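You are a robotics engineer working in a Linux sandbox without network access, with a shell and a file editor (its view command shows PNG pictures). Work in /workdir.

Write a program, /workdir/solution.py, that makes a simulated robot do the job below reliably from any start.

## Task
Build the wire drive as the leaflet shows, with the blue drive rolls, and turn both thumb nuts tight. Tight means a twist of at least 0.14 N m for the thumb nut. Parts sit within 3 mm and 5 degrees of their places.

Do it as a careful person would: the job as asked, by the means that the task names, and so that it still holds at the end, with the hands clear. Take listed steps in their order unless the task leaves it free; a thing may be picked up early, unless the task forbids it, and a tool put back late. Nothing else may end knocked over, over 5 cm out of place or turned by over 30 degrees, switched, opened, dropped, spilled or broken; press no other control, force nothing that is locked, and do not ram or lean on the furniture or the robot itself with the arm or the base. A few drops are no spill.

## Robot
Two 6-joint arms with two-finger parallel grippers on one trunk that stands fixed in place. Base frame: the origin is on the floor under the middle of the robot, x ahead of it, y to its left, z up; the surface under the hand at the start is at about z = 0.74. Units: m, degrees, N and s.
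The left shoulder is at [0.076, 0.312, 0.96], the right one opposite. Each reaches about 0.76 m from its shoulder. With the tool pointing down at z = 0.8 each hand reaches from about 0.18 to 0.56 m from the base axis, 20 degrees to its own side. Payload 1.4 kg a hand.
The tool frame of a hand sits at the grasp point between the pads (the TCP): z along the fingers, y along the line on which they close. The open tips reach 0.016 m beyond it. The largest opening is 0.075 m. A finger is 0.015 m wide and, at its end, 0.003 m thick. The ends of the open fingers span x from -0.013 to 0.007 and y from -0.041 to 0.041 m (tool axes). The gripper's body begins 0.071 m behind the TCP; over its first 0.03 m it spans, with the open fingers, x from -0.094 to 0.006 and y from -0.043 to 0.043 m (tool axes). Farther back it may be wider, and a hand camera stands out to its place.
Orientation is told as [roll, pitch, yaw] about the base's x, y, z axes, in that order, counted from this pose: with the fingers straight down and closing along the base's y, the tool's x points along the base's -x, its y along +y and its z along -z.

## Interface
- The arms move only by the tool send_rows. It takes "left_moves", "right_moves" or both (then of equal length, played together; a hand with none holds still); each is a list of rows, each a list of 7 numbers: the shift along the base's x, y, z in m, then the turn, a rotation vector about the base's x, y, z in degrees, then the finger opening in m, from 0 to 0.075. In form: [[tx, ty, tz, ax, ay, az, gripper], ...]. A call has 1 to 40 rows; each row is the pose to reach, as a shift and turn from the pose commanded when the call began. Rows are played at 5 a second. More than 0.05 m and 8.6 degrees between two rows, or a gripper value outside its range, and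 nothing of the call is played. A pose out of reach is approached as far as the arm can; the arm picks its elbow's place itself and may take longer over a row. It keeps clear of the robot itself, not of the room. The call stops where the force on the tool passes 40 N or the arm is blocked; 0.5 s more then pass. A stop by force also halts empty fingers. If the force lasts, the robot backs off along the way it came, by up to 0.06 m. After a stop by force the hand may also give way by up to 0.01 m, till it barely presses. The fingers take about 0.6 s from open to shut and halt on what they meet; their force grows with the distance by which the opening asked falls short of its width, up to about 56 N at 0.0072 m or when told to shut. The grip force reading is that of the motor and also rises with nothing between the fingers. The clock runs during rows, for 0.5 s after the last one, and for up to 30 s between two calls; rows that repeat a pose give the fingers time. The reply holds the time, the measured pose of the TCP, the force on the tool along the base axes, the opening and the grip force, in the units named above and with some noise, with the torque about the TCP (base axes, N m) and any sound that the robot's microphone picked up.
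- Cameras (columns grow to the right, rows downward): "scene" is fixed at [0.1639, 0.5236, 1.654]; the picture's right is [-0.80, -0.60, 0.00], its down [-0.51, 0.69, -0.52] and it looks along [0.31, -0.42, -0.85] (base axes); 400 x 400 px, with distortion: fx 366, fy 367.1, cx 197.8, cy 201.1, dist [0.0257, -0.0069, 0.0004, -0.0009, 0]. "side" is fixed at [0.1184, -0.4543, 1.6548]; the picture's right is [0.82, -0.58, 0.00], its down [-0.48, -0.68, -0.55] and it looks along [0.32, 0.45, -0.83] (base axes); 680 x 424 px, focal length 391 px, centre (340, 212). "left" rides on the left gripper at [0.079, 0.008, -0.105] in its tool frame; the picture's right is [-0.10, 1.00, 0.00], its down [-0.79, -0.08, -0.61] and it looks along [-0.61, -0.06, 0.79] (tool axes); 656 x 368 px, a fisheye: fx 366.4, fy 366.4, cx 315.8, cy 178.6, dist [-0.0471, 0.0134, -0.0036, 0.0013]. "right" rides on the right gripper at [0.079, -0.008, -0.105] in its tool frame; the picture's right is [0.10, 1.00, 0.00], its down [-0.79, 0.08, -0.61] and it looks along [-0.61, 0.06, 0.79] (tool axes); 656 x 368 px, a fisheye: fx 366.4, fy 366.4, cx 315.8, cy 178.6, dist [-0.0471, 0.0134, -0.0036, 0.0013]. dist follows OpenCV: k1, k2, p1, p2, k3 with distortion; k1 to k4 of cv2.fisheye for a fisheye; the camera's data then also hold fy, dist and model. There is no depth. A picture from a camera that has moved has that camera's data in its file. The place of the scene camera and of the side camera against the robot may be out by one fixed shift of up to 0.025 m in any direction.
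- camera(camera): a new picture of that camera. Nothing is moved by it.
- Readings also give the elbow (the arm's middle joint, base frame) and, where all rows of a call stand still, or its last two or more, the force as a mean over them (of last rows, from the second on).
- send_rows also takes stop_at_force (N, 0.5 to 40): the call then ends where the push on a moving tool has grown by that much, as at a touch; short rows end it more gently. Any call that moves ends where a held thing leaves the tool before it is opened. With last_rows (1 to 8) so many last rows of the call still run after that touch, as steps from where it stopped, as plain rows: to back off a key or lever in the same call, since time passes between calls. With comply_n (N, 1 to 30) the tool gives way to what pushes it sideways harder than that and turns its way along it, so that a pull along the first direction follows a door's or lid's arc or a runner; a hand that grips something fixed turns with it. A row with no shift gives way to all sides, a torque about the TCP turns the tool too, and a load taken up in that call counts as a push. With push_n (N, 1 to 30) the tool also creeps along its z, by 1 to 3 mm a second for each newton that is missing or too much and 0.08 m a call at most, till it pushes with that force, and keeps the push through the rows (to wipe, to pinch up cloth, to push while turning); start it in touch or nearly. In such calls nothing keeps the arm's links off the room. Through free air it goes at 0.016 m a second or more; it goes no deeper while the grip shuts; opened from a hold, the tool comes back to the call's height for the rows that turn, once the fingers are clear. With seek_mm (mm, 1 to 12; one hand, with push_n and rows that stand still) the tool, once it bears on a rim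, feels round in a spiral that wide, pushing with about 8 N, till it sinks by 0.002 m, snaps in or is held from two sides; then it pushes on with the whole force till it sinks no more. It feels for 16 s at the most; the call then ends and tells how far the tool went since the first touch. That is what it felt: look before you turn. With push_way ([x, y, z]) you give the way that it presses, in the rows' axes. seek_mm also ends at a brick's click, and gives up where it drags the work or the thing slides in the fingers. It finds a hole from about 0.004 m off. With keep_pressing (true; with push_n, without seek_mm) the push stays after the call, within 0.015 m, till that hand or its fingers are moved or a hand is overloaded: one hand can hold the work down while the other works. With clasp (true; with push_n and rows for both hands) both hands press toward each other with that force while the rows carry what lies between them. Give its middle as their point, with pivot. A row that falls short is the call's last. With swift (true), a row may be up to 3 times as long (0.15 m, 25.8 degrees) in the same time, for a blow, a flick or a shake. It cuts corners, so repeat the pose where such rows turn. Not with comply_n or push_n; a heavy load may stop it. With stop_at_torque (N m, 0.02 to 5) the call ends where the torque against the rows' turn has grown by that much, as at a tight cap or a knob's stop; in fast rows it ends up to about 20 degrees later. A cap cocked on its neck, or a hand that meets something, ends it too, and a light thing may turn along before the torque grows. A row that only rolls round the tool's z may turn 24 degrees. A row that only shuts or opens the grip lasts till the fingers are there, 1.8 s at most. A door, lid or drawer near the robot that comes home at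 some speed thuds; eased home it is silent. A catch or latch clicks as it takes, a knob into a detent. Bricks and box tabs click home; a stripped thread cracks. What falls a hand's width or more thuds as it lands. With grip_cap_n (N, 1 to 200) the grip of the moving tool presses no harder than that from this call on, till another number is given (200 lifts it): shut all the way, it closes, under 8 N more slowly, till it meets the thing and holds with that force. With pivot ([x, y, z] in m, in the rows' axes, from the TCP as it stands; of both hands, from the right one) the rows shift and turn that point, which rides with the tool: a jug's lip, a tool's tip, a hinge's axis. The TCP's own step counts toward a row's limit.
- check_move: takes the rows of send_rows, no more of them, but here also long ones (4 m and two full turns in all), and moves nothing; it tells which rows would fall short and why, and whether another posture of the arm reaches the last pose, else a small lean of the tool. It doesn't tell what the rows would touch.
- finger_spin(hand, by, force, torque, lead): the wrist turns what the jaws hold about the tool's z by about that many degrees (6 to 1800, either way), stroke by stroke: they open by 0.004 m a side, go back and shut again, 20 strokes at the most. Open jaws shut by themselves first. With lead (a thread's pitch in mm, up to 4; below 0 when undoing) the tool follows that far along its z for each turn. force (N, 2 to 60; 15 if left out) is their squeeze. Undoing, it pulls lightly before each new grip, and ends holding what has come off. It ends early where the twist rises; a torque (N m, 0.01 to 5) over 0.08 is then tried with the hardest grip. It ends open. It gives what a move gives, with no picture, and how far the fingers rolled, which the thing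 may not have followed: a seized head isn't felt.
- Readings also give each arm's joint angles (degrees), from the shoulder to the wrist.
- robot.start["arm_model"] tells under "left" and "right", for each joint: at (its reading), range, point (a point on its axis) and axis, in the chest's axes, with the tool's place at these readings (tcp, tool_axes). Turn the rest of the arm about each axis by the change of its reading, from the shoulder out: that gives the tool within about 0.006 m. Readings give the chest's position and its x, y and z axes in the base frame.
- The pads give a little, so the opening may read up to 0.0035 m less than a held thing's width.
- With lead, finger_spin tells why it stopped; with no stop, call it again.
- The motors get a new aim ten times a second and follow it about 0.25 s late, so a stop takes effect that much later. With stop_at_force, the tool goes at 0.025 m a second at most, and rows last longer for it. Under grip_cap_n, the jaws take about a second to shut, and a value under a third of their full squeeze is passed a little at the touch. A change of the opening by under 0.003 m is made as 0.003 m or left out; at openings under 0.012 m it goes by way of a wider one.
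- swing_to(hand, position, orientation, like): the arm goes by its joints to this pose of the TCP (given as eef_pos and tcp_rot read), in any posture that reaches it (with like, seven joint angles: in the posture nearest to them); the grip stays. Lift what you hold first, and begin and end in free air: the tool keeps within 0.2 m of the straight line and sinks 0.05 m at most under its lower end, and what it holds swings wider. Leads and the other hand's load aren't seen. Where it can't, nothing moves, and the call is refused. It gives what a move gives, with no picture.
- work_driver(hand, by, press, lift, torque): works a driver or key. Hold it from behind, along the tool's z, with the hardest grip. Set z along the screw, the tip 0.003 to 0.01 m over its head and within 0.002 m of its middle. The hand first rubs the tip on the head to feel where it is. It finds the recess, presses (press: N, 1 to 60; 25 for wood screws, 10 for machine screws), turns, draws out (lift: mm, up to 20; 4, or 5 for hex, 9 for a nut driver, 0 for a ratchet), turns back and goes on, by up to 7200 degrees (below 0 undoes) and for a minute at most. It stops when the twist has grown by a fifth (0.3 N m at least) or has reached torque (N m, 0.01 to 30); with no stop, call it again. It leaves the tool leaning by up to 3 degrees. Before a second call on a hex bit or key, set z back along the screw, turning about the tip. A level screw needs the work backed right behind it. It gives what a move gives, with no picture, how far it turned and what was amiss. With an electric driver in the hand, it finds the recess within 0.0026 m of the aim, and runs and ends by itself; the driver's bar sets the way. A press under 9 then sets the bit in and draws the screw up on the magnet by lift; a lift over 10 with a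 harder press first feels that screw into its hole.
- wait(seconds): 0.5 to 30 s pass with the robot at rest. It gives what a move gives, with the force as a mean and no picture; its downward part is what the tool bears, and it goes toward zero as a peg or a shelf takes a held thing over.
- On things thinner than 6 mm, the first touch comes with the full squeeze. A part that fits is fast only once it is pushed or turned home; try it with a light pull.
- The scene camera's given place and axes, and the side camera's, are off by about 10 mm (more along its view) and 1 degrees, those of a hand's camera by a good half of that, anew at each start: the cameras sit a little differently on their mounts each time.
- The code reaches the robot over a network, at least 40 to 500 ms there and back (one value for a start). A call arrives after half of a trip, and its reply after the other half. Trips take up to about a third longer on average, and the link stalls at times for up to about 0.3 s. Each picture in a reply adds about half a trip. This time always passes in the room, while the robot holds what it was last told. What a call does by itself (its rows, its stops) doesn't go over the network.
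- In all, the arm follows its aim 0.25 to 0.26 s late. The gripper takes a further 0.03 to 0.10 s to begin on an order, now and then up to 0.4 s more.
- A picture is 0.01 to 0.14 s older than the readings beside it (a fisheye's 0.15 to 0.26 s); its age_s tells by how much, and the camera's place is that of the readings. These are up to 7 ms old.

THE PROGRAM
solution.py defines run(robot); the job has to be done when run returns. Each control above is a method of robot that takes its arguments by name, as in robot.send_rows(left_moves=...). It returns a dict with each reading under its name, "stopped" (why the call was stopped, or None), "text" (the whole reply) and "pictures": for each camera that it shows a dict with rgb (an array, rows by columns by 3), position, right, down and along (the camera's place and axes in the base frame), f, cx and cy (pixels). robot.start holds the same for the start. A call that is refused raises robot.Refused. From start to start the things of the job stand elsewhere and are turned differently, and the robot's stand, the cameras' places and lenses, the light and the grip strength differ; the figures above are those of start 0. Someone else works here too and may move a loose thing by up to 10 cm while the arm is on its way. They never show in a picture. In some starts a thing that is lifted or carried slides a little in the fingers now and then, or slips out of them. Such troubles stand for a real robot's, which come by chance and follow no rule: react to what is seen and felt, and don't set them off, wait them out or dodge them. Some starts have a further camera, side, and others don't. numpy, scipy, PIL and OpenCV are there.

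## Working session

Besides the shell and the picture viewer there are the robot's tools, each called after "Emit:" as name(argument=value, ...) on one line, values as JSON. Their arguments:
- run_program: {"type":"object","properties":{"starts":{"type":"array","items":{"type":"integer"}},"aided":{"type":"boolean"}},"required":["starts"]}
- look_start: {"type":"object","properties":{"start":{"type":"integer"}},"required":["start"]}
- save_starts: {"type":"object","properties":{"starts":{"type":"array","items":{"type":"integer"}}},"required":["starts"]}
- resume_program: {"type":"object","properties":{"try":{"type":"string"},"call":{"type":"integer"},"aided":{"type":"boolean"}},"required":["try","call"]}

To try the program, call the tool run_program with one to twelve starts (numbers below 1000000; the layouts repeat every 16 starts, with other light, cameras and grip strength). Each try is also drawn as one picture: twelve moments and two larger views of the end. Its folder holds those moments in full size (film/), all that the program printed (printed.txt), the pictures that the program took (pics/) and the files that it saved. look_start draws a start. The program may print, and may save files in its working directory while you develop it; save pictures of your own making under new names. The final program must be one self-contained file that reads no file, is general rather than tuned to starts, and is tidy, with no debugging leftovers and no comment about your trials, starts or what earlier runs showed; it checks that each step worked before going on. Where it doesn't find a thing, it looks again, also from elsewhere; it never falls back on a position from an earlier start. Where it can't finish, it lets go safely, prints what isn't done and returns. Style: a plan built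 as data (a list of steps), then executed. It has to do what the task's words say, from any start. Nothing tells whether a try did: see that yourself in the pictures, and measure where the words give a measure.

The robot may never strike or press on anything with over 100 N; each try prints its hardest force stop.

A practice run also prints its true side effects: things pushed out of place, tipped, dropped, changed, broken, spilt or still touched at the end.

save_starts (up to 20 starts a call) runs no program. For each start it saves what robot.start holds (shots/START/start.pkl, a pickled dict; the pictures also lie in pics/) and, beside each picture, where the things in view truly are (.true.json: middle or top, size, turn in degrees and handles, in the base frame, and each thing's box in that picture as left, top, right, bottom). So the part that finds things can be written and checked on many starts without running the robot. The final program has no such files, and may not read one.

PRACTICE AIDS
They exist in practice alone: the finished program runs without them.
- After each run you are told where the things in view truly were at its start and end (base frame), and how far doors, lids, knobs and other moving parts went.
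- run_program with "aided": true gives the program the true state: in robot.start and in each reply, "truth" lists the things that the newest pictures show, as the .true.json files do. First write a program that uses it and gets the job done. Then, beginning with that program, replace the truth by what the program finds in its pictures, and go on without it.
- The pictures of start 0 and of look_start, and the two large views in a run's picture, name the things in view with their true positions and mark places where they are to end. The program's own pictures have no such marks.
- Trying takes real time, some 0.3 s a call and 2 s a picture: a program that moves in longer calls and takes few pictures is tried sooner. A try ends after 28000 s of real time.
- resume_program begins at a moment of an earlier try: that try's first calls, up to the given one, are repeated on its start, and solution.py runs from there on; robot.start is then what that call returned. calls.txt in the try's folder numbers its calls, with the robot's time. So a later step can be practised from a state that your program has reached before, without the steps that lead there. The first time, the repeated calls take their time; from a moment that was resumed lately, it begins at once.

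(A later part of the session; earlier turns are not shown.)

```bash
cd /workdir && cat src/a_math.py src/b_shape.py src/c_hand.py src/c_parts.py
```

```text
import functools
import itertools
import math

import cv2
import numpy as np
from scipy.spatial import ConvexHull


# ---------------------------------------------------------------- poses (4 x 4, millimetres)

DOWN = np.diag([-1.0, 1.0, -1.0, 1.0])
inv = np.linalg.inv
norm = np.linalg.norm


def unit(v):
    return np.asarray(v, float) / norm(v)


def wrap(degrees, period=360.0):
    return (degrees + period / 2) % period - period / 2


def rot(vector):
    return cv2.Rodrigues(np.asarray(vector, float).reshape(3, 1))[0]


def rotvec(matrix):
    r = matrix[:3, :3]
    v = np.array([r[2, 1] - r[1, 2], r[0, 2] - r[2, 0], r[1, 0] - r[0, 1]]) / 2
    sine, cosine = norm(v), (np.trace(r) - 1) / 2
    if sine < 1e-9:
        return v if cosine > 0 else cv2.Rodrigues(np.ascontiguousarray(r))[0].ravel()
    return v * math.atan2(sine, cosine) / sine


def pose(place=(0, 0, 0), axes=None):
    t = np.eye(4)
    t[:3, 3] = place
    if axes is not None:
        t[:3, :3] = axes[:3, :3]
    return t


def shift(x=0.0, y=0.0, z=0.0):
    return pose((x, y, z))


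def turn(axis, degrees):
    return pose(axes=rot(np.eye(3)["xyz".index(axis)] * math.radians(degrees)))


def twist(v):
    """The pose for a shift v[:3] and a rotation vector v[3:]."""
    return pose(v[:3], rot(v[3:]))


def untwist(t):
    return np.r_[t[:3, 3], rotvec(t)]


def apply(t, points):
    return np.asarray(points, float) @ t[:3, :3].T + t[:3, 3]


def heading(t):
    return math.degrees(math.atan2(t[1, 0] - t[0, 1], t[0, 0] + t[1, 1]))


def lean(t):
    return math.degrees(math.acos(min(1.0, max(-1.0, t[2, 2]))))


def angle(t):
    return math.degrees(norm(rotvec(t)))


def upright(t):
    return pose(t[:3, 3], turn("z", heading(t)))


def between(a, b, share):
    return pose(a[:3, 3] + share * (b[:3, 3] - a[:3, 3]),
                rot(share * rotvec(b @ inv(a))) @ a[:3, :3])


def cross(a, b):
    return a[..., [1, 2, 0]] * b[..., [2, 0, 1]] - a[..., [2, 0, 1]] * b[..., [1, 2, 0]]


# ---------------------------------------------------------------- shapes made of simple solids

ALONG = {"z": np.eye(4), "x": turn("y", 90), "y": turn("x", -90)}


class Shape:
    """Cylinders and convex blocks, with the edges that a camera can see on them."""

    def __init__(self, step=1.5):
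        self.step = step
        self.curves, self.barrels, self.cylinders, self.blocks, self.skin = [], [], [], [], []
        self.points = self.tangents = self.planes = None

    def line(self, a, b):
        a, b = np.asarray(a, float), np.asarray(b, float)
        n = max(2, round(norm(b - a) / self.step + 0.013))
        share = (np.arange(n)[:, None] + 0.5) / n
        self.curves.append((a + share * (b - a), np.tile(unit(b - a), (n, 1))))

    def loop(self, corners):
        for a, b in zip(corners, np.roll(corners, 1, axis=0)):
            self.line(a, b)

    def ring(self, centre, radius, axis="z"):
        n = max(12, round(2 * math.pi * radius / self.step))
        a = np.arange(n) * 2 * math.pi / n
        frame = pose(centre, ALONG[axis])
        self.curves.append((apply(frame, np.c_[radius * np.cos(a), radius * np.sin(a), 0 * a]),
                            np.c_[-np.sin(a), np.cos(a), 0 * a] @ frame[:3, :3].T))

    def cylinder(self, foot, radius, length, axis="z", rims=(0, 1), sides=True):
        frame = pose(foot, ALONG[axis])
        self.cylinders.append((frame, radius, length))
        for end in rims:
            self.ring(apply(frame, (0, 0, end * length)), radius, axis)
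        if sides:
            self.barrels.append((frame, radius, length))
        a, h = np.meshgrid(np.linspace(0, 2 * math.pi, max(8, int(radius * 2.5)), endpoint=False),
                           np.linspace(0, length, max(2, int(length / 3) + 1)))
        rim = np.c_[radius * np.cos(a).ravel(), radius * np.sin(a).ravel(), h.ravel()]
        self.skin += [apply(frame, rim * (k, k, 1)) for k in (1, 0.5)]

    def block(self, corners):
        corners = np.asarray(corners, float)
        planes = np.unique(ConvexHull(corners).equations.round(5), axis=0)
        self.blocks.append((planes, corners))

    def prism(self, outline, low, high, rims=(0, 1), sides=True):
        levels = [np.c_[outline, np.full(len(outline), float(z))] for z in (low, high)]
        self.block(np.vstack(levels))
        for end in rims:
            self.loop(levels[end])
        for a, b in zip(*levels) if sides else ():
            self.line(a, b)
        for level in levels:
            for a, b in zip(level, np.roll(level, 1, axis=0)):
                self.skin.append(np.linspace(a, b, max(2, int(norm(b - a) / 3))))

    def box(self, xs, ys, zs, **options):
        self.prism(rectangle(xs, ys), *zs, **options)

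    def done(self):
        self.points, self.tangents = (np.vstack(c) for c in zip(*self.curves))
        self.skin = np.vstack(self.skin) if self.skin else self.points
        everything = np.vstack([self.points, self.skin] + [c for _, c in self.blocks])
        self.centre = (everything.min(0) + everything.max(0)) / 2
        self.radius = norm(everything - self.centre, axis=1).max()
        return self

    def edges(self, eye):
        """Points and tangents of the fixed edges and of the barrels' outlines as seen from eye."""
        points, tangents = [self.points], [self.tangents]
        for frame, radius, length in self.barrels:
            e = (eye - frame[:3, 3]) @ frame[:3, :3]
            spread = math.acos(min(1.0, radius / max(math.hypot(e[0], e[1]), 1e-6)))
            n = max(2, round(length / self.step + 0.013))
            for a in math.atan2(e[1], e[0]) + np.array([-spread, spread]):
                foot = apply(frame, (radius * math.cos(a), radius * math.sin(a), 0))
                points.append(foot + np.outer((np.arange(n) + 0.5) * length / n, frame[:3, 2]))
                tangents.append(np.tile(frame[:3, 2], (n, 1)))
        return np.vstack(points), np.vstack(tangents)

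    def hides(self, eye, points, grow=-0.15):
        """Which of the points lie behind a solid, seen from eye."""
        way = points - eye
        reach = norm(way, axis=1)
        way = way / reach[:, None]
        along = way @ (self.centre - eye)
        near = (norm(self.centre - eye) ** 2 - along ** 2 < (self.radius + 3) ** 2) & (along - self.radius < reach)
        hidden = np.zeros(len(points), bool)
        if not near.any():
            return hidden
        way, reach = way[near], reach[near] - 0.3
        hit = np.zeros(len(way), bool)
        for frame, radius, length in self.cylinders:
            e, d = (eye - frame[:3, 3]) @ frame[:3, :3], way @ frame[:3, :3] + 1e-9
            a, b = d[:, 0] ** 2 + d[:, 1] ** 2, d[:, 0] * e[0] + d[:, 1] * e[1]
            square = b * b - a * (e[0] ** 2 + e[1] ** 2 - (radius + grow) ** 2)
            root = np.sqrt(np.maximum(square, 0))
            low, high = (-grow - e[2]) / d[:, 2], (length + grow - e[2]) / d[:, 2]
            enter = np.maximum(np.maximum((-b - root) / a, np.minimum(low, high)), 0)
            hit |= enter < np.minimum(np.minimum((root - b) / a, np.maximum(low, high)), reach)
        for planes, _ in self.blocks:
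            slope = way @ planes[:, :3].T + 1e-9
            meets = (grow - planes[:, :3] @ eye - planes[:, 3]) / slope
            enter = np.where(slope < 0, meets, 0).max(1)
            hit |= enter < np.minimum(np.where(slope > 0, meets, 1e9).min(1), reach)
        hidden[near] = hit
        return hidden

    def distance(self, points):
        """About how far each point lies outside the solids (below 0 inside)."""
        least = np.full(len(points), 1e3)
        for frame, radius, length in self.cylinders:
            p = (points - frame[:3, 3]) @ frame[:3, :3]
            out, over = np.hypot(p[:, 0], p[:, 1]) - radius, np.abs(p[:, 2] - length / 2) - length / 2
            least = np.minimum(least, np.where((out > 0) & (over > 0), np.hypot(out, over), np.maximum(out, over)))
        for planes, _ in self.blocks:
            least = np.minimum(least, (points @ planes[:, :3].T + planes[:, 3]).max(1))
        return least


def rectangle(xs, ys):
    return np.array([(xs[0], ys[0]), (xs[1], ys[0]), (xs[1], ys[1]), (xs[0], ys[1])], float)


# ---------------------------------------------------------------- the hand, in its tool frame

TIP = 18.3
FINGER = {16.0: (-0.8, 2.7), -9.6: (0.7, 7.3), -26.0: (1.7, 14.1), -33.0: (2.1, 17.0),
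          -40.0: (2.5, 19.9), -48.0: (3.0, 23.3), -62.0: (3.8, 23.3)}
FINGER_BLOCKS = (((7, 16.0), (-3, 16.0), (7, -9.6), (-28.6, -9.6)),
                 ((7, -9.6), (-28.6, -9.6), (-45, -26.0), (7, -48.0), (-45, -48.0), (7, -62.0), (-45, -62.0)),
                 ((-45, -26.0), (-75, -33.0), (-94, -40.0), (-94, -62.0), (-45, -62.0)))


@functools.lru_cache(maxsize=64)
def hand_shape(opening):
    """Both fingers at this opening, and the gripper's body."""
    s = Shape(1.0)
    for side in (-1, 1):
        def corner(x, z, outer):
            return x, side * (opening / 2 + FINGER[z][outer]), z

        for block in FINGER_BLOCKS:
            s.block([corner(x, z, outer) for x, z in block for outer in (0, 1)])
        path = [corner(7, z, outer) for z, outer in ((-48.0, 0), (16.0, 0), (16.0, 1), (-9.6, 1), (-48.0, 1), (-62.0, 1))]
        for a, b in list(zip(path, path[1:])) + [(corner(-3, 16.0, 0), end) for end in (corner(7, 16.0, 0), corner(-45, -26.0, 0))]:
            s.line(a, b)
    s.box((-94, 7), (-opening / 2 - 23, opening / 2 + 23), (-72, -62), rims=(), sides=False)
    s.box((-94, 7), (-45, 45), (-101, -66), rims=(), sides=False)
    s.cylinder((-44, 0, -200), 31, 100, rims=(), sides=False)
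    return s.done()


@functools.lru_cache(maxsize=64)
def hand_cloud(opening):
    """Points on the hand's surface, close together at the fingertips, for collision checks."""
    points = []
    heights = sorted(FINGER)
    for z in np.r_[TIP, 16:-12:-2.5, -14:-63:-6]:
        far = np.interp(z, (-40, -33, -26, 16), (-94, -75, -45, -3))
        xs = np.linspace(far, 7, max(4, min(9, int((7 - far) / 3.5))))
        for outer in (0, 1):
            y = opening / 2 + np.interp(z, heights, [FINGER[h][outer] for h in heights])
            points += [(x, side * y, z) for x in xs for side in (-1, 1)]
    points += [(x, y, z) for x in np.linspace(-94, 7, 8) for y in np.linspace(-45, 45, 7) for z in (-64, -101)]
    points += [(79 + x, y, -105 + z) for x in (-16, 16) for y in (-24, 0, 24) for z in (-16, 16)]
    points += [(32 * math.cos(a) - 44, 32 * math.sin(a), z) for a in np.arange(10) * math.pi / 5 for z in range(-120, -221, -25)]
    return np.array(points)


# ---------------------------------------------------------------- the wire drive
# The plate's frame: x along the wire from inlet to outlet, y towards the motor, z up from its top face.
# A part's frame has its origin in its foot, under its bore where it has one, and lies like the plate's when fitted.

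TABLE = -50.0
STUD_TOP = 28.1
SMALL_PIN = (0.0, -33.5)
STUDS = ((-31.0, -20.2), (31.0, -20.2))
ARM_PINS = ((-14.0, 46.2), (14.0, 46.2))
SIDE_PINS = ((-69.9, 19.2), (69.9, 19.2))
MIDDLE_POCKET, INLET_POCKET = (0.0, 0.0), (-68.9, 0.0)


def plate_shape():
    s = Shape(2.0)
    s.box((-87.9, 87.9), (-57.9, 61.9), (-11.4, 0))
    s.cylinder((*SMALL_PIN, 0), 3.9, 14.5)
    for side, stud, arm_pin, side_pin in zip((-1, 1), STUDS, ARM_PINS, SIDE_PINS):
        s.ring((side * 79.9, -49.7, 0), 3.85)
        s.cylinder((*stud, 0), 4.95, 20)
        s.cylinder((*stud, 20), 3.65, 8.1, rims=(1,))
        s.cylinder((*arm_pin, 0), 3.9, 28.9)
        s.cylinder((*side_pin, 0), 2.9, 21)
    for (x, y), (a, b) in ((MIDDLE_POCKET, (12.4, 7.35)), (INLET_POCKET, (10.3, 8.35))):
        s.loop(np.c_[rectangle((x - a, x + a), (y - b, y + b)), np.zeros(4)])
    s.box((60.1, 77.4), (-7.45, 7.45), (0, 21.8))
    s.cylinder((77.4, 0, 14.4), 5.25, 32.1, "x")
    s.cylinder((48, 0, 14.4), 2.1, 12.1, "x")
    s.cylinder((0, 43, -28.8), 16.4, 78.2, "y", rims=(1,))
    s.box((-36.8, 36.8), (-47.6, 43), (-44.7, -11.4), rims=(), sides=False)
    s.box((-69.9, 69.9), (-57.5, 60), (TABLE, -44.7), rims=(1,), sides=False)
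    s.box((-98, 98), (-11, 11), (TABLE, -42), rims=(), sides=False)
    return s.done()


def gear_shape(teeth, tip, root, hub, bore, height):
    s = Shape(0.9)
    a = (np.arange(teeth)[:, None] + (-0.39, -0.12, 0.12, 0.39)).ravel() * 2 * math.pi / teeth
    r = np.tile((root, tip, tip, root), teeth)
    s.loop(np.c_[r * np.cos(a), r * np.sin(a), np.full(len(a), 8.3)])
    s.cylinder((0, 0, 0), root + 0.5, 8.2, rims=(), sides=False)
    s.cylinder((0, 0, 8.3), hub, height - 8.3, rims=(1,))
    s.ring((0, 0, height), bore)
    return s.done()


def roll_shape():
    s = Shape(1.2)
    s.cylinder((0, 0, 0.3), 19.95, 11.3)
    s.ring((0, 0, 11.6), 11.35)
    for z in (4.85, 7.15):
        s.ring((0, 0, z), 19.95)
    return s.done()


def nut_shape():
    s = Shape(0.9)
    s.cylinder((0, 0, 0.3), 13.1, 14.5)
    s.ring((0, 0, 14.8), 4.5)
    return s.done()


def middle_guide_shape():
    s = Shape(1.2)
    s.box((-11.85, 11.85), (-6.87, 6.87), (0.2, 33.8))
    return s.done()


def inlet_guide_shape():
    s = Shape(1.2)
    s.box((-9.78, 9.78), (-7.72, 7.72), (0.1, 33.9))
    s.cylinder((9.78, 0, 20.8), 1.7, 10.9, "x", rims=(1,))
    s.cylinder((-22, 0, 20.8), 4.5, 12.2, "x", rims=(1,), sides=False)
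    s.cylinder((-22, 0, 20.8), 7.25, 3, "x", rims=(0,), sides=False)
    return s.done()


def arm_shape(side):
    """A pressure arm whose fork points to that side."""
    s = Shape(1.2)
    flip = np.array([side, 1])
    cheek = np.array([(10.2, 5.4), (6.6, -25.9), (9.4, -34.1), (14.6, -36.7), (22.4, -36.0), (42.2, -3.4), (42.2, 5.4)])
    s.cylinder((0, 0, 0), 10.6, 27.4, rims=(1,))
    s.ring((0, 0, 27.4), 4.2)
    s.prism(rectangle((15.9, 39.6), (-8.1, 3.7)) * flip, 27.9, 42)
    s.cylinder((side * 16.7, -26, 8.2), 20, 11)
    s.ring((side * 16.7, -26, 27.9), 4.9)
    s.prism(cheek * flip, 22.5, 27.9, rims=(1,), sides=False)
    s.prism(cheek * flip, 0, 4.7, rims=(), sides=False)
    for z in (4.7, 22.5):
        s.line((*cheek[4] * flip, z), (*cheek[5] * flip, z))
    s.prism(rectangle((10.2, 42.2), (-4.5, 5.4)) * flip, 0, 22.5, rims=(), sides=False)
    s.prism(rectangle((42.2, 66), (-4.5, 5.6)) * flip, 0, 7.4)
    for prong in ((42.2, 51.9), (60.2, 66)):
        s.prism(rectangle(prong, (-4.5, 5.6)) * flip, 7.4, 21.3, rims=(1,))
    return s.done()


def tensioner_shape():
    s = Shape(1.2)
    s.cylinder((0, 0, 0.3), 8.1, 23.3)
    s.ring((0, 0, 23.6), 3.35)
    s.cylinder((0, 7, 12), 2.2, 28, "y", rims=())
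    s.cylinder((0, 35, 12), 6.3, 5.5, "y")
    s.cylinder((0, 40.5, 12), 11.55, 22.8, "y")
    return s.done()


def leaflet_shape():
    """The sheet leans back from the x axis, on a flat foot."""
    s = Shape(8.0)
    sheet = np.array([(-210, 0, 0), (210, 0, 0), (210, 134, 265), (-210, 134, 265)], float)
    s.loop(sheet)
    s.block(np.vstack([sheet, [(-210, 193, 0), (210, 193, 0)]]))
    return s.done()


def platform_shape():
    """The board that carries the arms, in the base frame."""
    s = Shape(50.0)
    s.box((-75, 172), (-432, 432), (840, 893))
    return s.done()
```

```bash
cd /workdir && cat src/d_kinds.py src/d_view.py src/e_chain.py
```

```text
MAT, BLUE, GREEN, RED, YELLOW, BRASS, STEEL, BLACK, OTHER, HIDDEN = range(10)


class Kind:
    """A kind of part and how it is taken: about an upright through hold, with the fingertips down to one of the floors.

    widths maps the directions of closing that are allowed (degrees from the part's y) to the width between the pads.
    """

    def __init__(self, name, count, weight, shape, colours, floors, widths, hold=(0, 0), period=360):
        self.name, self.count, self.weight, self.shape, self.colours = name, count, weight, shape, colours
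        self.floors, self.widths, self.hold, self.period = floors, widths, hold, period
        self.height = shape.skin[:, 2].max()
        self.round, self.flat = period < 90, len(widths) <= 4
        self.worth = np.zeros(HIDDEN + 1, np.float32)
        self.worth[[MAT, *colours]] = [-1, 1] + [0.6] * (len(colours) - 1)


def all_round(width):
    return dict.fromkeys(range(0, 360, 15), width)


def four_ways(thickness, length):
    return {0: thickness, 90: length, 180: thickness, 270: length}


PLATE, LEAFLET, PLATFORM = plate_shape(), leaflet_shape(), platform_shape()
SMALL_GEAR = Kind("small gear", 1, 0.4, gear_shape(12, 13.45, 11.95, 8.96, 4.03, 18), (BRASS, YELLOW, BLACK), (9.8,), all_round(18), period=30)
LARGE_GEAR = Kind("large gear", 2, 0.9, gear_shape(20, 20.9, 19.15, 10.67, 5.07, 20), (STEEL, BLACK), (10.2,), all_round(21.3), period=18)
BLUE_ROLL = Kind("blue drive roll", 2, 0.75, roll_shape(), (BLUE, STEEL, BLACK), (2.0,), all_round(40), period=0)
YELLOW_ROLL = Kind("yellow drive roll", 2, 0.75, BLUE_ROLL.shape, (YELLOW, BRASS, STEEL, BLACK), (2.0,), all_round(40), period=0)
NUT = Kind("thumb nut", 2, 0.25, nut_shape(), (BLACK, STEEL, BRASS), (3.5,), all_round(26), period=0)
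MIDDLE_GUIDE = Kind("middle guide", 1, 0.9, middle_guide_shape(), (BRASS, YELLOW), (20.0, 25.0), four_ways(13.8, 23.7), period=180)
INLET_GUIDE = Kind("inlet guide", 1, 0.3, inlet_guide_shape(), (GREEN, BRASS), (20.0, 25.0), {0: 15.5, 180: 15.5})
LEFT_ARM = Kind("left pressure arm", 1, 1.75, arm_shape(-1), (STEEL, BLACK), (30.0, 33.5), four_ways(11.8, 23.7), (-27.7, -2.2))
RIGHT_ARM = Kind("right pressure arm", 1, 1.75, arm_shape(1), (STEEL, BLACK), (30.0, 33.5), four_ways(11.8, 23.7), (27.7, -2.2))
TENSIONER = Kind("tensioner", 2, 0.8, tensioner_shape(), (RED, BLACK, STEEL), (11.0, 15.7), all_round(16.2))
KINDS = (SMALL_GEAR, LARGE_GEAR, BLUE_ROLL, YELLOW_ROLL, NUT, MIDDLE_GUIDE, INLET_GUIDE, LEFT_ARM, RIGHT_ARM, TENSIONER)


class Thing:
    """One part; when it is lost, place tells where it was last. failures lists the arms and poses that didn't get it."""

    def __init__(self, kind, place, score=1.0):
        self.kind, self.place, self.score = kind, place, score
        self.lost, self.failures = False, []

    @property
    def middle(self):
        return apply(self.place, self.kind.shape.centre)

    def covers(self, point):
        return self.kind.shape.distance(apply(inv(self.place), [(*point[:2], self.middle[2])]))[0] < 6


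# ---------------------------------------------------------------- pictures and fitting shapes to them

class View:
    """One picture with its lens; frame is the camera's pose in the base frame."""

    def __init__(self, picture):
        self.rgb = np.asarray(picture["rgb"])[:, :, :3]
        self.size = np.array(self.rgb.shape[1::-1])
        self.focal = np.array([picture["f"], picture.get("fy") or picture["f"]], float)
        self.middle = np.array([picture["cx"], picture["cy"]], float) - 0.5
        self.fisheye = picture.get("model") == "fisheye"
        given = picture.get("dist")
        self.dist = np.zeros(5) if given is None else np.asarray(given, float)
        u, _, v = np.linalg.svd(np.array([picture[k] for k in ("right", "down", "along")], float).T)
        self.given = pose(np.asarray(picture["position"], float) * 1000, u @ v)
        self.frame = self.given
        self.covers = []
        self.tints = self._tensor = self._maps = None

    def pixels(self, points):
        """Pixels of points given in the camera's own frame."""
        d = self.dist
        if self.fisheye:
            r = np.hypot(points[..., 0], points[..., 1]) + 1e-9
            t = np.arctan2(r, points[..., 2])
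            s = t * t
            flat = points[..., :2] * (t * (1 + s * (d[0] + s * (d[1] + s * (d[2] + s * d[3])))) / r)[..., None]
        else:
            flat = points[..., :2] / np.maximum(points[..., 2:], 1e-6)
            s = np.minimum((flat ** 2).sum(-1, keepdims=True), 2.0)
            flat = flat * (1 + s * (d[0] + s * (d[1] + s * d[4])))
        return flat * self.focal + self.middle

    def project(self, points):
        return self.pixels(apply(inv(self.frame), points))

    def rays(self, pixels):
        """Directions in the base frame."""
        d = self.dist
        flat = (np.asarray(pixels, float) - self.middle) / self.focal
        bent = norm(flat, axis=-1, keepdims=True) + 1e-9
        t = bent
        for _ in range(6):
            s = t * t
            t = bent / (1 + s * (d[0] + s * (d[1] + s * (d[2] + s * d[3] if self.fisheye else d[4]))))
        t = t if self.fisheye else np.arctan(t)
        return np.concatenate([flat / bent * np.sin(t), np.cos(t)], -1) @ self.frame[:3, :3].T

    def on_level(self, pixels, z):
        way = self.rays(pixels)
        return self.frame[:3, 3] + way * (z - self.frame[2, 3]) / np.minimum(way[..., 2:], -1e-3)

    def inside(self, pixels, margin=2):
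        return np.all((pixels >= margin) & (pixels <= self.size - 1 - margin), axis=-1)

    @property
    def tensor(self):
        """Squared colour gradients (xx, xy, yy) at twice the picture's size, in units of a faint edge."""
        if self._tensor is None:
            colour = self.rgb.astype(np.float32) * np.float32(110 / np.clip(np.median(self.rgb[..., 1]), 50, 160))
            colour = cv2.transform(colour, np.float32([[0.4, 0.4, 0.2], [0.6, -0.6, 0], [0.3, 0.3, -0.6]]))
            colour = cv2.GaussianBlur(cv2.resize(colour, None, fx=2, fy=2, interpolation=cv2.INTER_CUBIC), (0, 0), 1.0)
            gx, gy = (cv2.Scharr(colour, cv2.CV_32F, *order, scale=1 / 16) for order in ((1, 0), (0, 1)))
            add = np.ones((1, 3), np.float32)
            tensor = cv2.merge([cv2.transform(a * b, add) for a, b in ((gx, gx), (gx, gy), (gy, gy))])
            grain = math.sqrt(np.percentile(tensor[::7, ::7, 0] + tensor[::7, ::7, 2], 35))
            self._tensor = tensor / np.float32((2.0 + 1.5 * grain) ** 2)
        return self._tensor

    def strength(self, pixels, normals):
        """Gradient across the normals, and how purely it runs that way; pixels is (n, m, 2)."""
        t = cv2.remap(self.tensor, (pixels * 2 + 0.5).astype(np.float32), None, cv2.INTER_LINEAR)
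        x, y = normals[:, :1], normals[:, 1:]
        across = np.maximum(t[..., 0] * x * x + 2 * t[..., 1] * x * y + t[..., 2] * y * y, 0)
        return np.sqrt(across), across / (t[..., 0] + t[..., 2] + 1e-6)

    def candidates(self, pixels, normals, reach):
        """Offsets along the normals of the edges within reach, and their weights."""
        offsets = np.arange(-reach - 0.5, reach + 0.6, 0.5)
        s, pure = self.strength(pixels[:, None] + offsets[None, :, None] * normals[:, None], normals)
        a, b, c = s[:, :-2], s[:, 1:-1], s[:, 2:]
        peak = (b > a) & (b >= c)
        fine = 0.25 * (c - a) / np.maximum(2 * b - a - c, 1e-6)
        return offsets[1:-1] + np.where(peak, fine, 0), peak * pure[:, 1:-1] ** 5 * b * b / (1 + b * b)

    @property
    def maps(self):
        """Thinned and blurred edges for each of eight directions, at half size."""
        if self._maps is None:
            t = cv2.resize(self.tensor, tuple(map(int, self.size)), interpolation=cv2.INTER_AREA)
            total = t[..., 0] + t[..., 2] + 1e-6
            self._maps = []
            for a in np.arange(8) * math.pi / 8:
                x, y = math.cos(a), math.sin(a)
                across = t[..., 0] * x * x + 2 * t[..., 1] * x * y + t[..., 2] * y * y
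                pure = (across / total) ** 2
                edge = cv2.dilate(pure ** 2 * pure * across / (3 + across), np.ones((2, 2), np.uint8), anchor=(0, 0))[::2, ::2]
                self._maps.append(cv2.GaussianBlur(edge, (0, 0), 0.9) - 0.7 * cv2.GaussianBlur(edge, (0, 0), 4))
            self._maps = np.array(self._maps)
        return self._maps


def outline(view, shape, place, others=()):
    """The shape's visible edge points: in its own frame, their pixels, the normals there, and pixels per mm."""
    to_camera = inv(view.frame) @ place
    eye = inv(to_camera)[:3, 3]
    points, tangents = shape.edges(eye)
    seen = apply(to_camera, points)
    keep = (seen[:, 2] > 5) & view.inside(view.pixels(seen), 3)
    points, tangents = points[keep], tangents[keep]
    keep = ~shape.hides(eye, points)
    for group, grow in ((others, 0.4), (view.covers, 1.2)):
        for other, where in group:
            if keep.any():
                change = inv(where) @ place
                keep[keep] = ~other.hides(apply(change, eye), apply(change, points[keep]), grow)
    points, tangents = points[keep], tangents[keep]
    seen = apply(to_camera, points)
    pixels = view.pixels(seen)
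    way = view.pixels(seen + 0.1 * tangents @ to_camera[:3, :3].T) - pixels
    length = norm(way, axis=1) + 1e-9
    return points, pixels, np.c_[-way[:, 1], way[:, 0]] / length[:, None], length * 10


def evidence(view, shape, place, others, sigma):
    """Normal equations for a small move of the shape in its own frame; its matched and its whole edge length."""
    points, pixels, normals, scale = outline(view, shape, place, others)
    if len(points) < 4:
        return np.zeros((6, 6)), np.zeros(6), 0.0, 0.0
    offsets, weights = view.candidates(pixels, normals, math.ceil(2.5 * sigma))
    weights = weights * np.exp(-offsets ** 2 / (2 * sigma ** 2))
    total = weights.sum(1)
    miss = (weights * offsets).sum(1) / (total + 1e-9)
    length = np.minimum(scale * shape.step, 5.0)
    trust = total / (total + 0.15) * length / (12 * sigma ** 2)
    to_camera = inv(view.frame) @ place
    seen = apply(to_camera, points)
    slope = np.stack([((view.pixels(seen + 0.01 * to_camera[:3, k]) - pixels) * normals).sum(1) for k in range(3)], 1) * 100
    rows = np.hstack([slope, cross(points, slope)])
    return (rows.T * trust) @ rows, rows.T @ (trust * miss), (weights.max(1) * length).sum(), length.sum()


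class Fit:
    def __init__(self, place, score, length, information):
        self.place, self.score, self.length, self.information = place, score, length, information
        self.gain = (score - 0.2) * length


def belief(shifts, turns):
    """Information for standard deviations along (mm) and about (degrees) a shape's own axes."""
    return np.diag(np.r_[np.broadcast_to(shifts, 3), np.radians(np.broadcast_to(turns, 3))] ** -2.0)


def fit(views, shape, start, prior, others=(), expected=None, sigmas=(3, 2, 1.4, 1, 0.8, 0.8)):
    """Moves the shape from start until its edges lie on those of the pictures."""
    place, expected = start, start if expected is None else expected
    for sigma in sigmas:
        for _ in range(2):
            left, right, matched, length = map(sum, zip(*(evidence(v, shape, place, others, sigma) for v in views)))
            step = np.linalg.solve(left + prior, right - prior @ untwist(inv(expected) @ place))
            place = place @ twist(step)
            if step @ left @ step < 0.05:
                break
    return Fit(place, matched / max(length, 1e-6), length, left)


def best_slides(view, shape, place, others, reach, count=3):
    """The slides of the shape's picture, within reach pixels, at which its edges match best."""
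    _, pixels, normals, scale = outline(view, shape, place, others)
    if len(pixels) < 8:
        return []
    pick = slice(None, None, max(1, len(pixels) // 300))
    pixels, normals, scale = pixels[pick], normals[pick], np.minimum(scale[pick] * shape.step, 5.0)
    r = int(reach / 2) + 1
    maps = np.pad(view.maps, ((0, 0), (r, r + 1), (r, r + 1)))
    way = np.round(np.arctan2(normals[:, 1], normals[:, 0]) * 8 / math.pi).astype(int) % 8
    total = np.zeros((2 * r + 1, 2 * r + 1), np.float32)
    for k, (u, v), weight in zip(way, np.round((pixels - 0.5) / 2).astype(int), scale / scale.sum()):
        total += maps[k, v:v + 2 * r + 1, u:u + 2 * r + 1] * np.float32(weight)
    rows, columns = np.nonzero(total >= cv2.dilate(total, np.ones((5, 5), np.uint8)))
    order = np.argsort(-total[rows, columns])[:count]
    middle = pixels.mean(0)
    return [(total[rows[i], columns[i]], middle, middle + 2.0 * np.array([columns[i] - r, rows[i] - r])) for i in order]


def swung(view, place, old, new):
    """The place turned about the camera so that what showed at pixel old shows at pixel new."""
    about = pose(view.frame[:3, 3])
    return about @ pose(axes=rot(cross(view.rays(old), view.rays(new)))) @ inv(about) @ place


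def search(view, shape, guesses, reach, prior, others=(), count=3, sigmas=(4, 3, 2, 1.4, 1, 0.8)):
    """The best fit of the shape within reach pixels of any of the guesses."""
    starts = [(score, swung(view, guess, old, new)) for guess in guesses
              for score, old, new in best_slides(view, shape, guess, others, reach, 2)]
    fits = [fit([view], shape, start, prior, others, sigmas=sigmas)
            for _, start in sorted(starts, key=lambda s: -s[0])[:count]]
    return max(fits, key=lambda f: f.gain, default=Fit(guesses[0], 0.0, 0.0, np.zeros((6, 6))))


def nearer(view, place, share):
    eye = view.frame[:3, 3]
    return pose(eye + share * (place[:3, 3] - eye), place)


# ---------------------------------------------------------------- an arm's joints

JOINTS = [0, 1, 3, 4, 5, 6]


class Chain:
    """The six joints of one arm: a swivel, three parallel hinges, and two wrist axes that meet."""

    def __init__(self, start, side):
        model = start["arm_model"][side]
        chest = pose(np.array(start["chest position"]) * 1000, np.array(start["chest axes"]).T)
        self.rest = np.array(model["at"], float)[JOINTS]
        self.range = np.array(model["range"], float)[JOINTS]
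        self.points = apply(chest, np.array(model["point"])[JOINTS] * 1000)
        self.axes = np.array([unit(chest[:3, :3] @ a) for a in np.array(model["axis"])[JOINTS]])
        u, _, v = np.linalg.svd(np.array(model["tool_axes"]).T)
        self.tool = chest @ pose(np.array(model["tcp"]) * 1000, u @ v)
        along = np.linalg.lstsq(np.c_[self.axes[5], -self.axes[4]], self.points[4] - self.points[5], rcond=None)[0]
        wrist = self.points[5] + along[0] * self.axes[5]
        self.wrist = apply(inv(self.tool), wrist)
        self.base = self.points[0] * (1, 1, 0)
        out = cross(self.axes[1], np.array([0, 0, 1.0]))
        joints = [complex(p[2], (p - self.base) @ out) for p in (*self.points[1:4], wrist)]
        self.shoulder, self.links = joints[0], np.abs(np.diff(joints))
        self.zero = 0.0
        self.signs = np.array([np.sign(self.axes[0, 2]), 1, 1, 1, 1, 1])
        for k in (4, 5):
            change = self.solve(self.forward(self.rest + np.eye(6)[k])) - self.solve(self.tool)
            self.signs[k] = np.sign(change[k])
        self.zero = self.rest - self.solve(self.tool)

    def frames(self, q):
        """How each link has moved from its rest, and the joints' points and axes."""
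        moved, points, axes = np.eye(4), [], []
        for point, axis, change in zip(self.points, self.axes, np.radians(q - self.rest)):
            points.append(apply(moved, point))
            axes.append(moved[:3, :3] @ axis)
            r = rot(axis * change)
            moved = moved @ pose(point - r @ point, r)
        return moved, np.array(points), np.array(axes)

    def forward(self, q):
        return self.frames(q)[0] @ self.tool

    def solve(self, tool):
        """The joint angles for a tool pose; out of reach, the elbow's angle falls below its range."""
        wrist = apply(tool, self.wrist) - self.base
        swivel = math.atan2(wrist[1], wrist[0])
        out, side = np.array([math.cos(swivel), math.sin(swivel), 0]), np.array([-math.sin(swivel), math.cos(swivel), 0])
        z = tool[:3, 2]
        last = complex(z[2], z @ out)
        span = complex(wrist[2], wrist @ out) - self.links[2] * last / abs(last) - self.shoulder
        a, b = self.links[:2]
        cosine = (abs(span) ** 2 - a * a - b * b) / (2 * a * b)
        bend = math.acos(max(cosine, -1.0)) if cosine < 1 else -math.sqrt(2 * (cosine - 1))
        upper = np.angle(span) - math.atan2(b * math.sin(bend), a + b * math.cos(bend))
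        hinge = unit(cross(side, z))
        roll = math.atan2(tool[:3, 1] @ hinge, tool[:3, 0] @ hinge)
        angles = np.degrees([swivel, upper, bend, np.angle(last) - upper - bend, math.asin(z @ side), roll])
        middle = self.range.mean(1)
        return middle + wrap(self.signs * angles + self.zero - middle)
```

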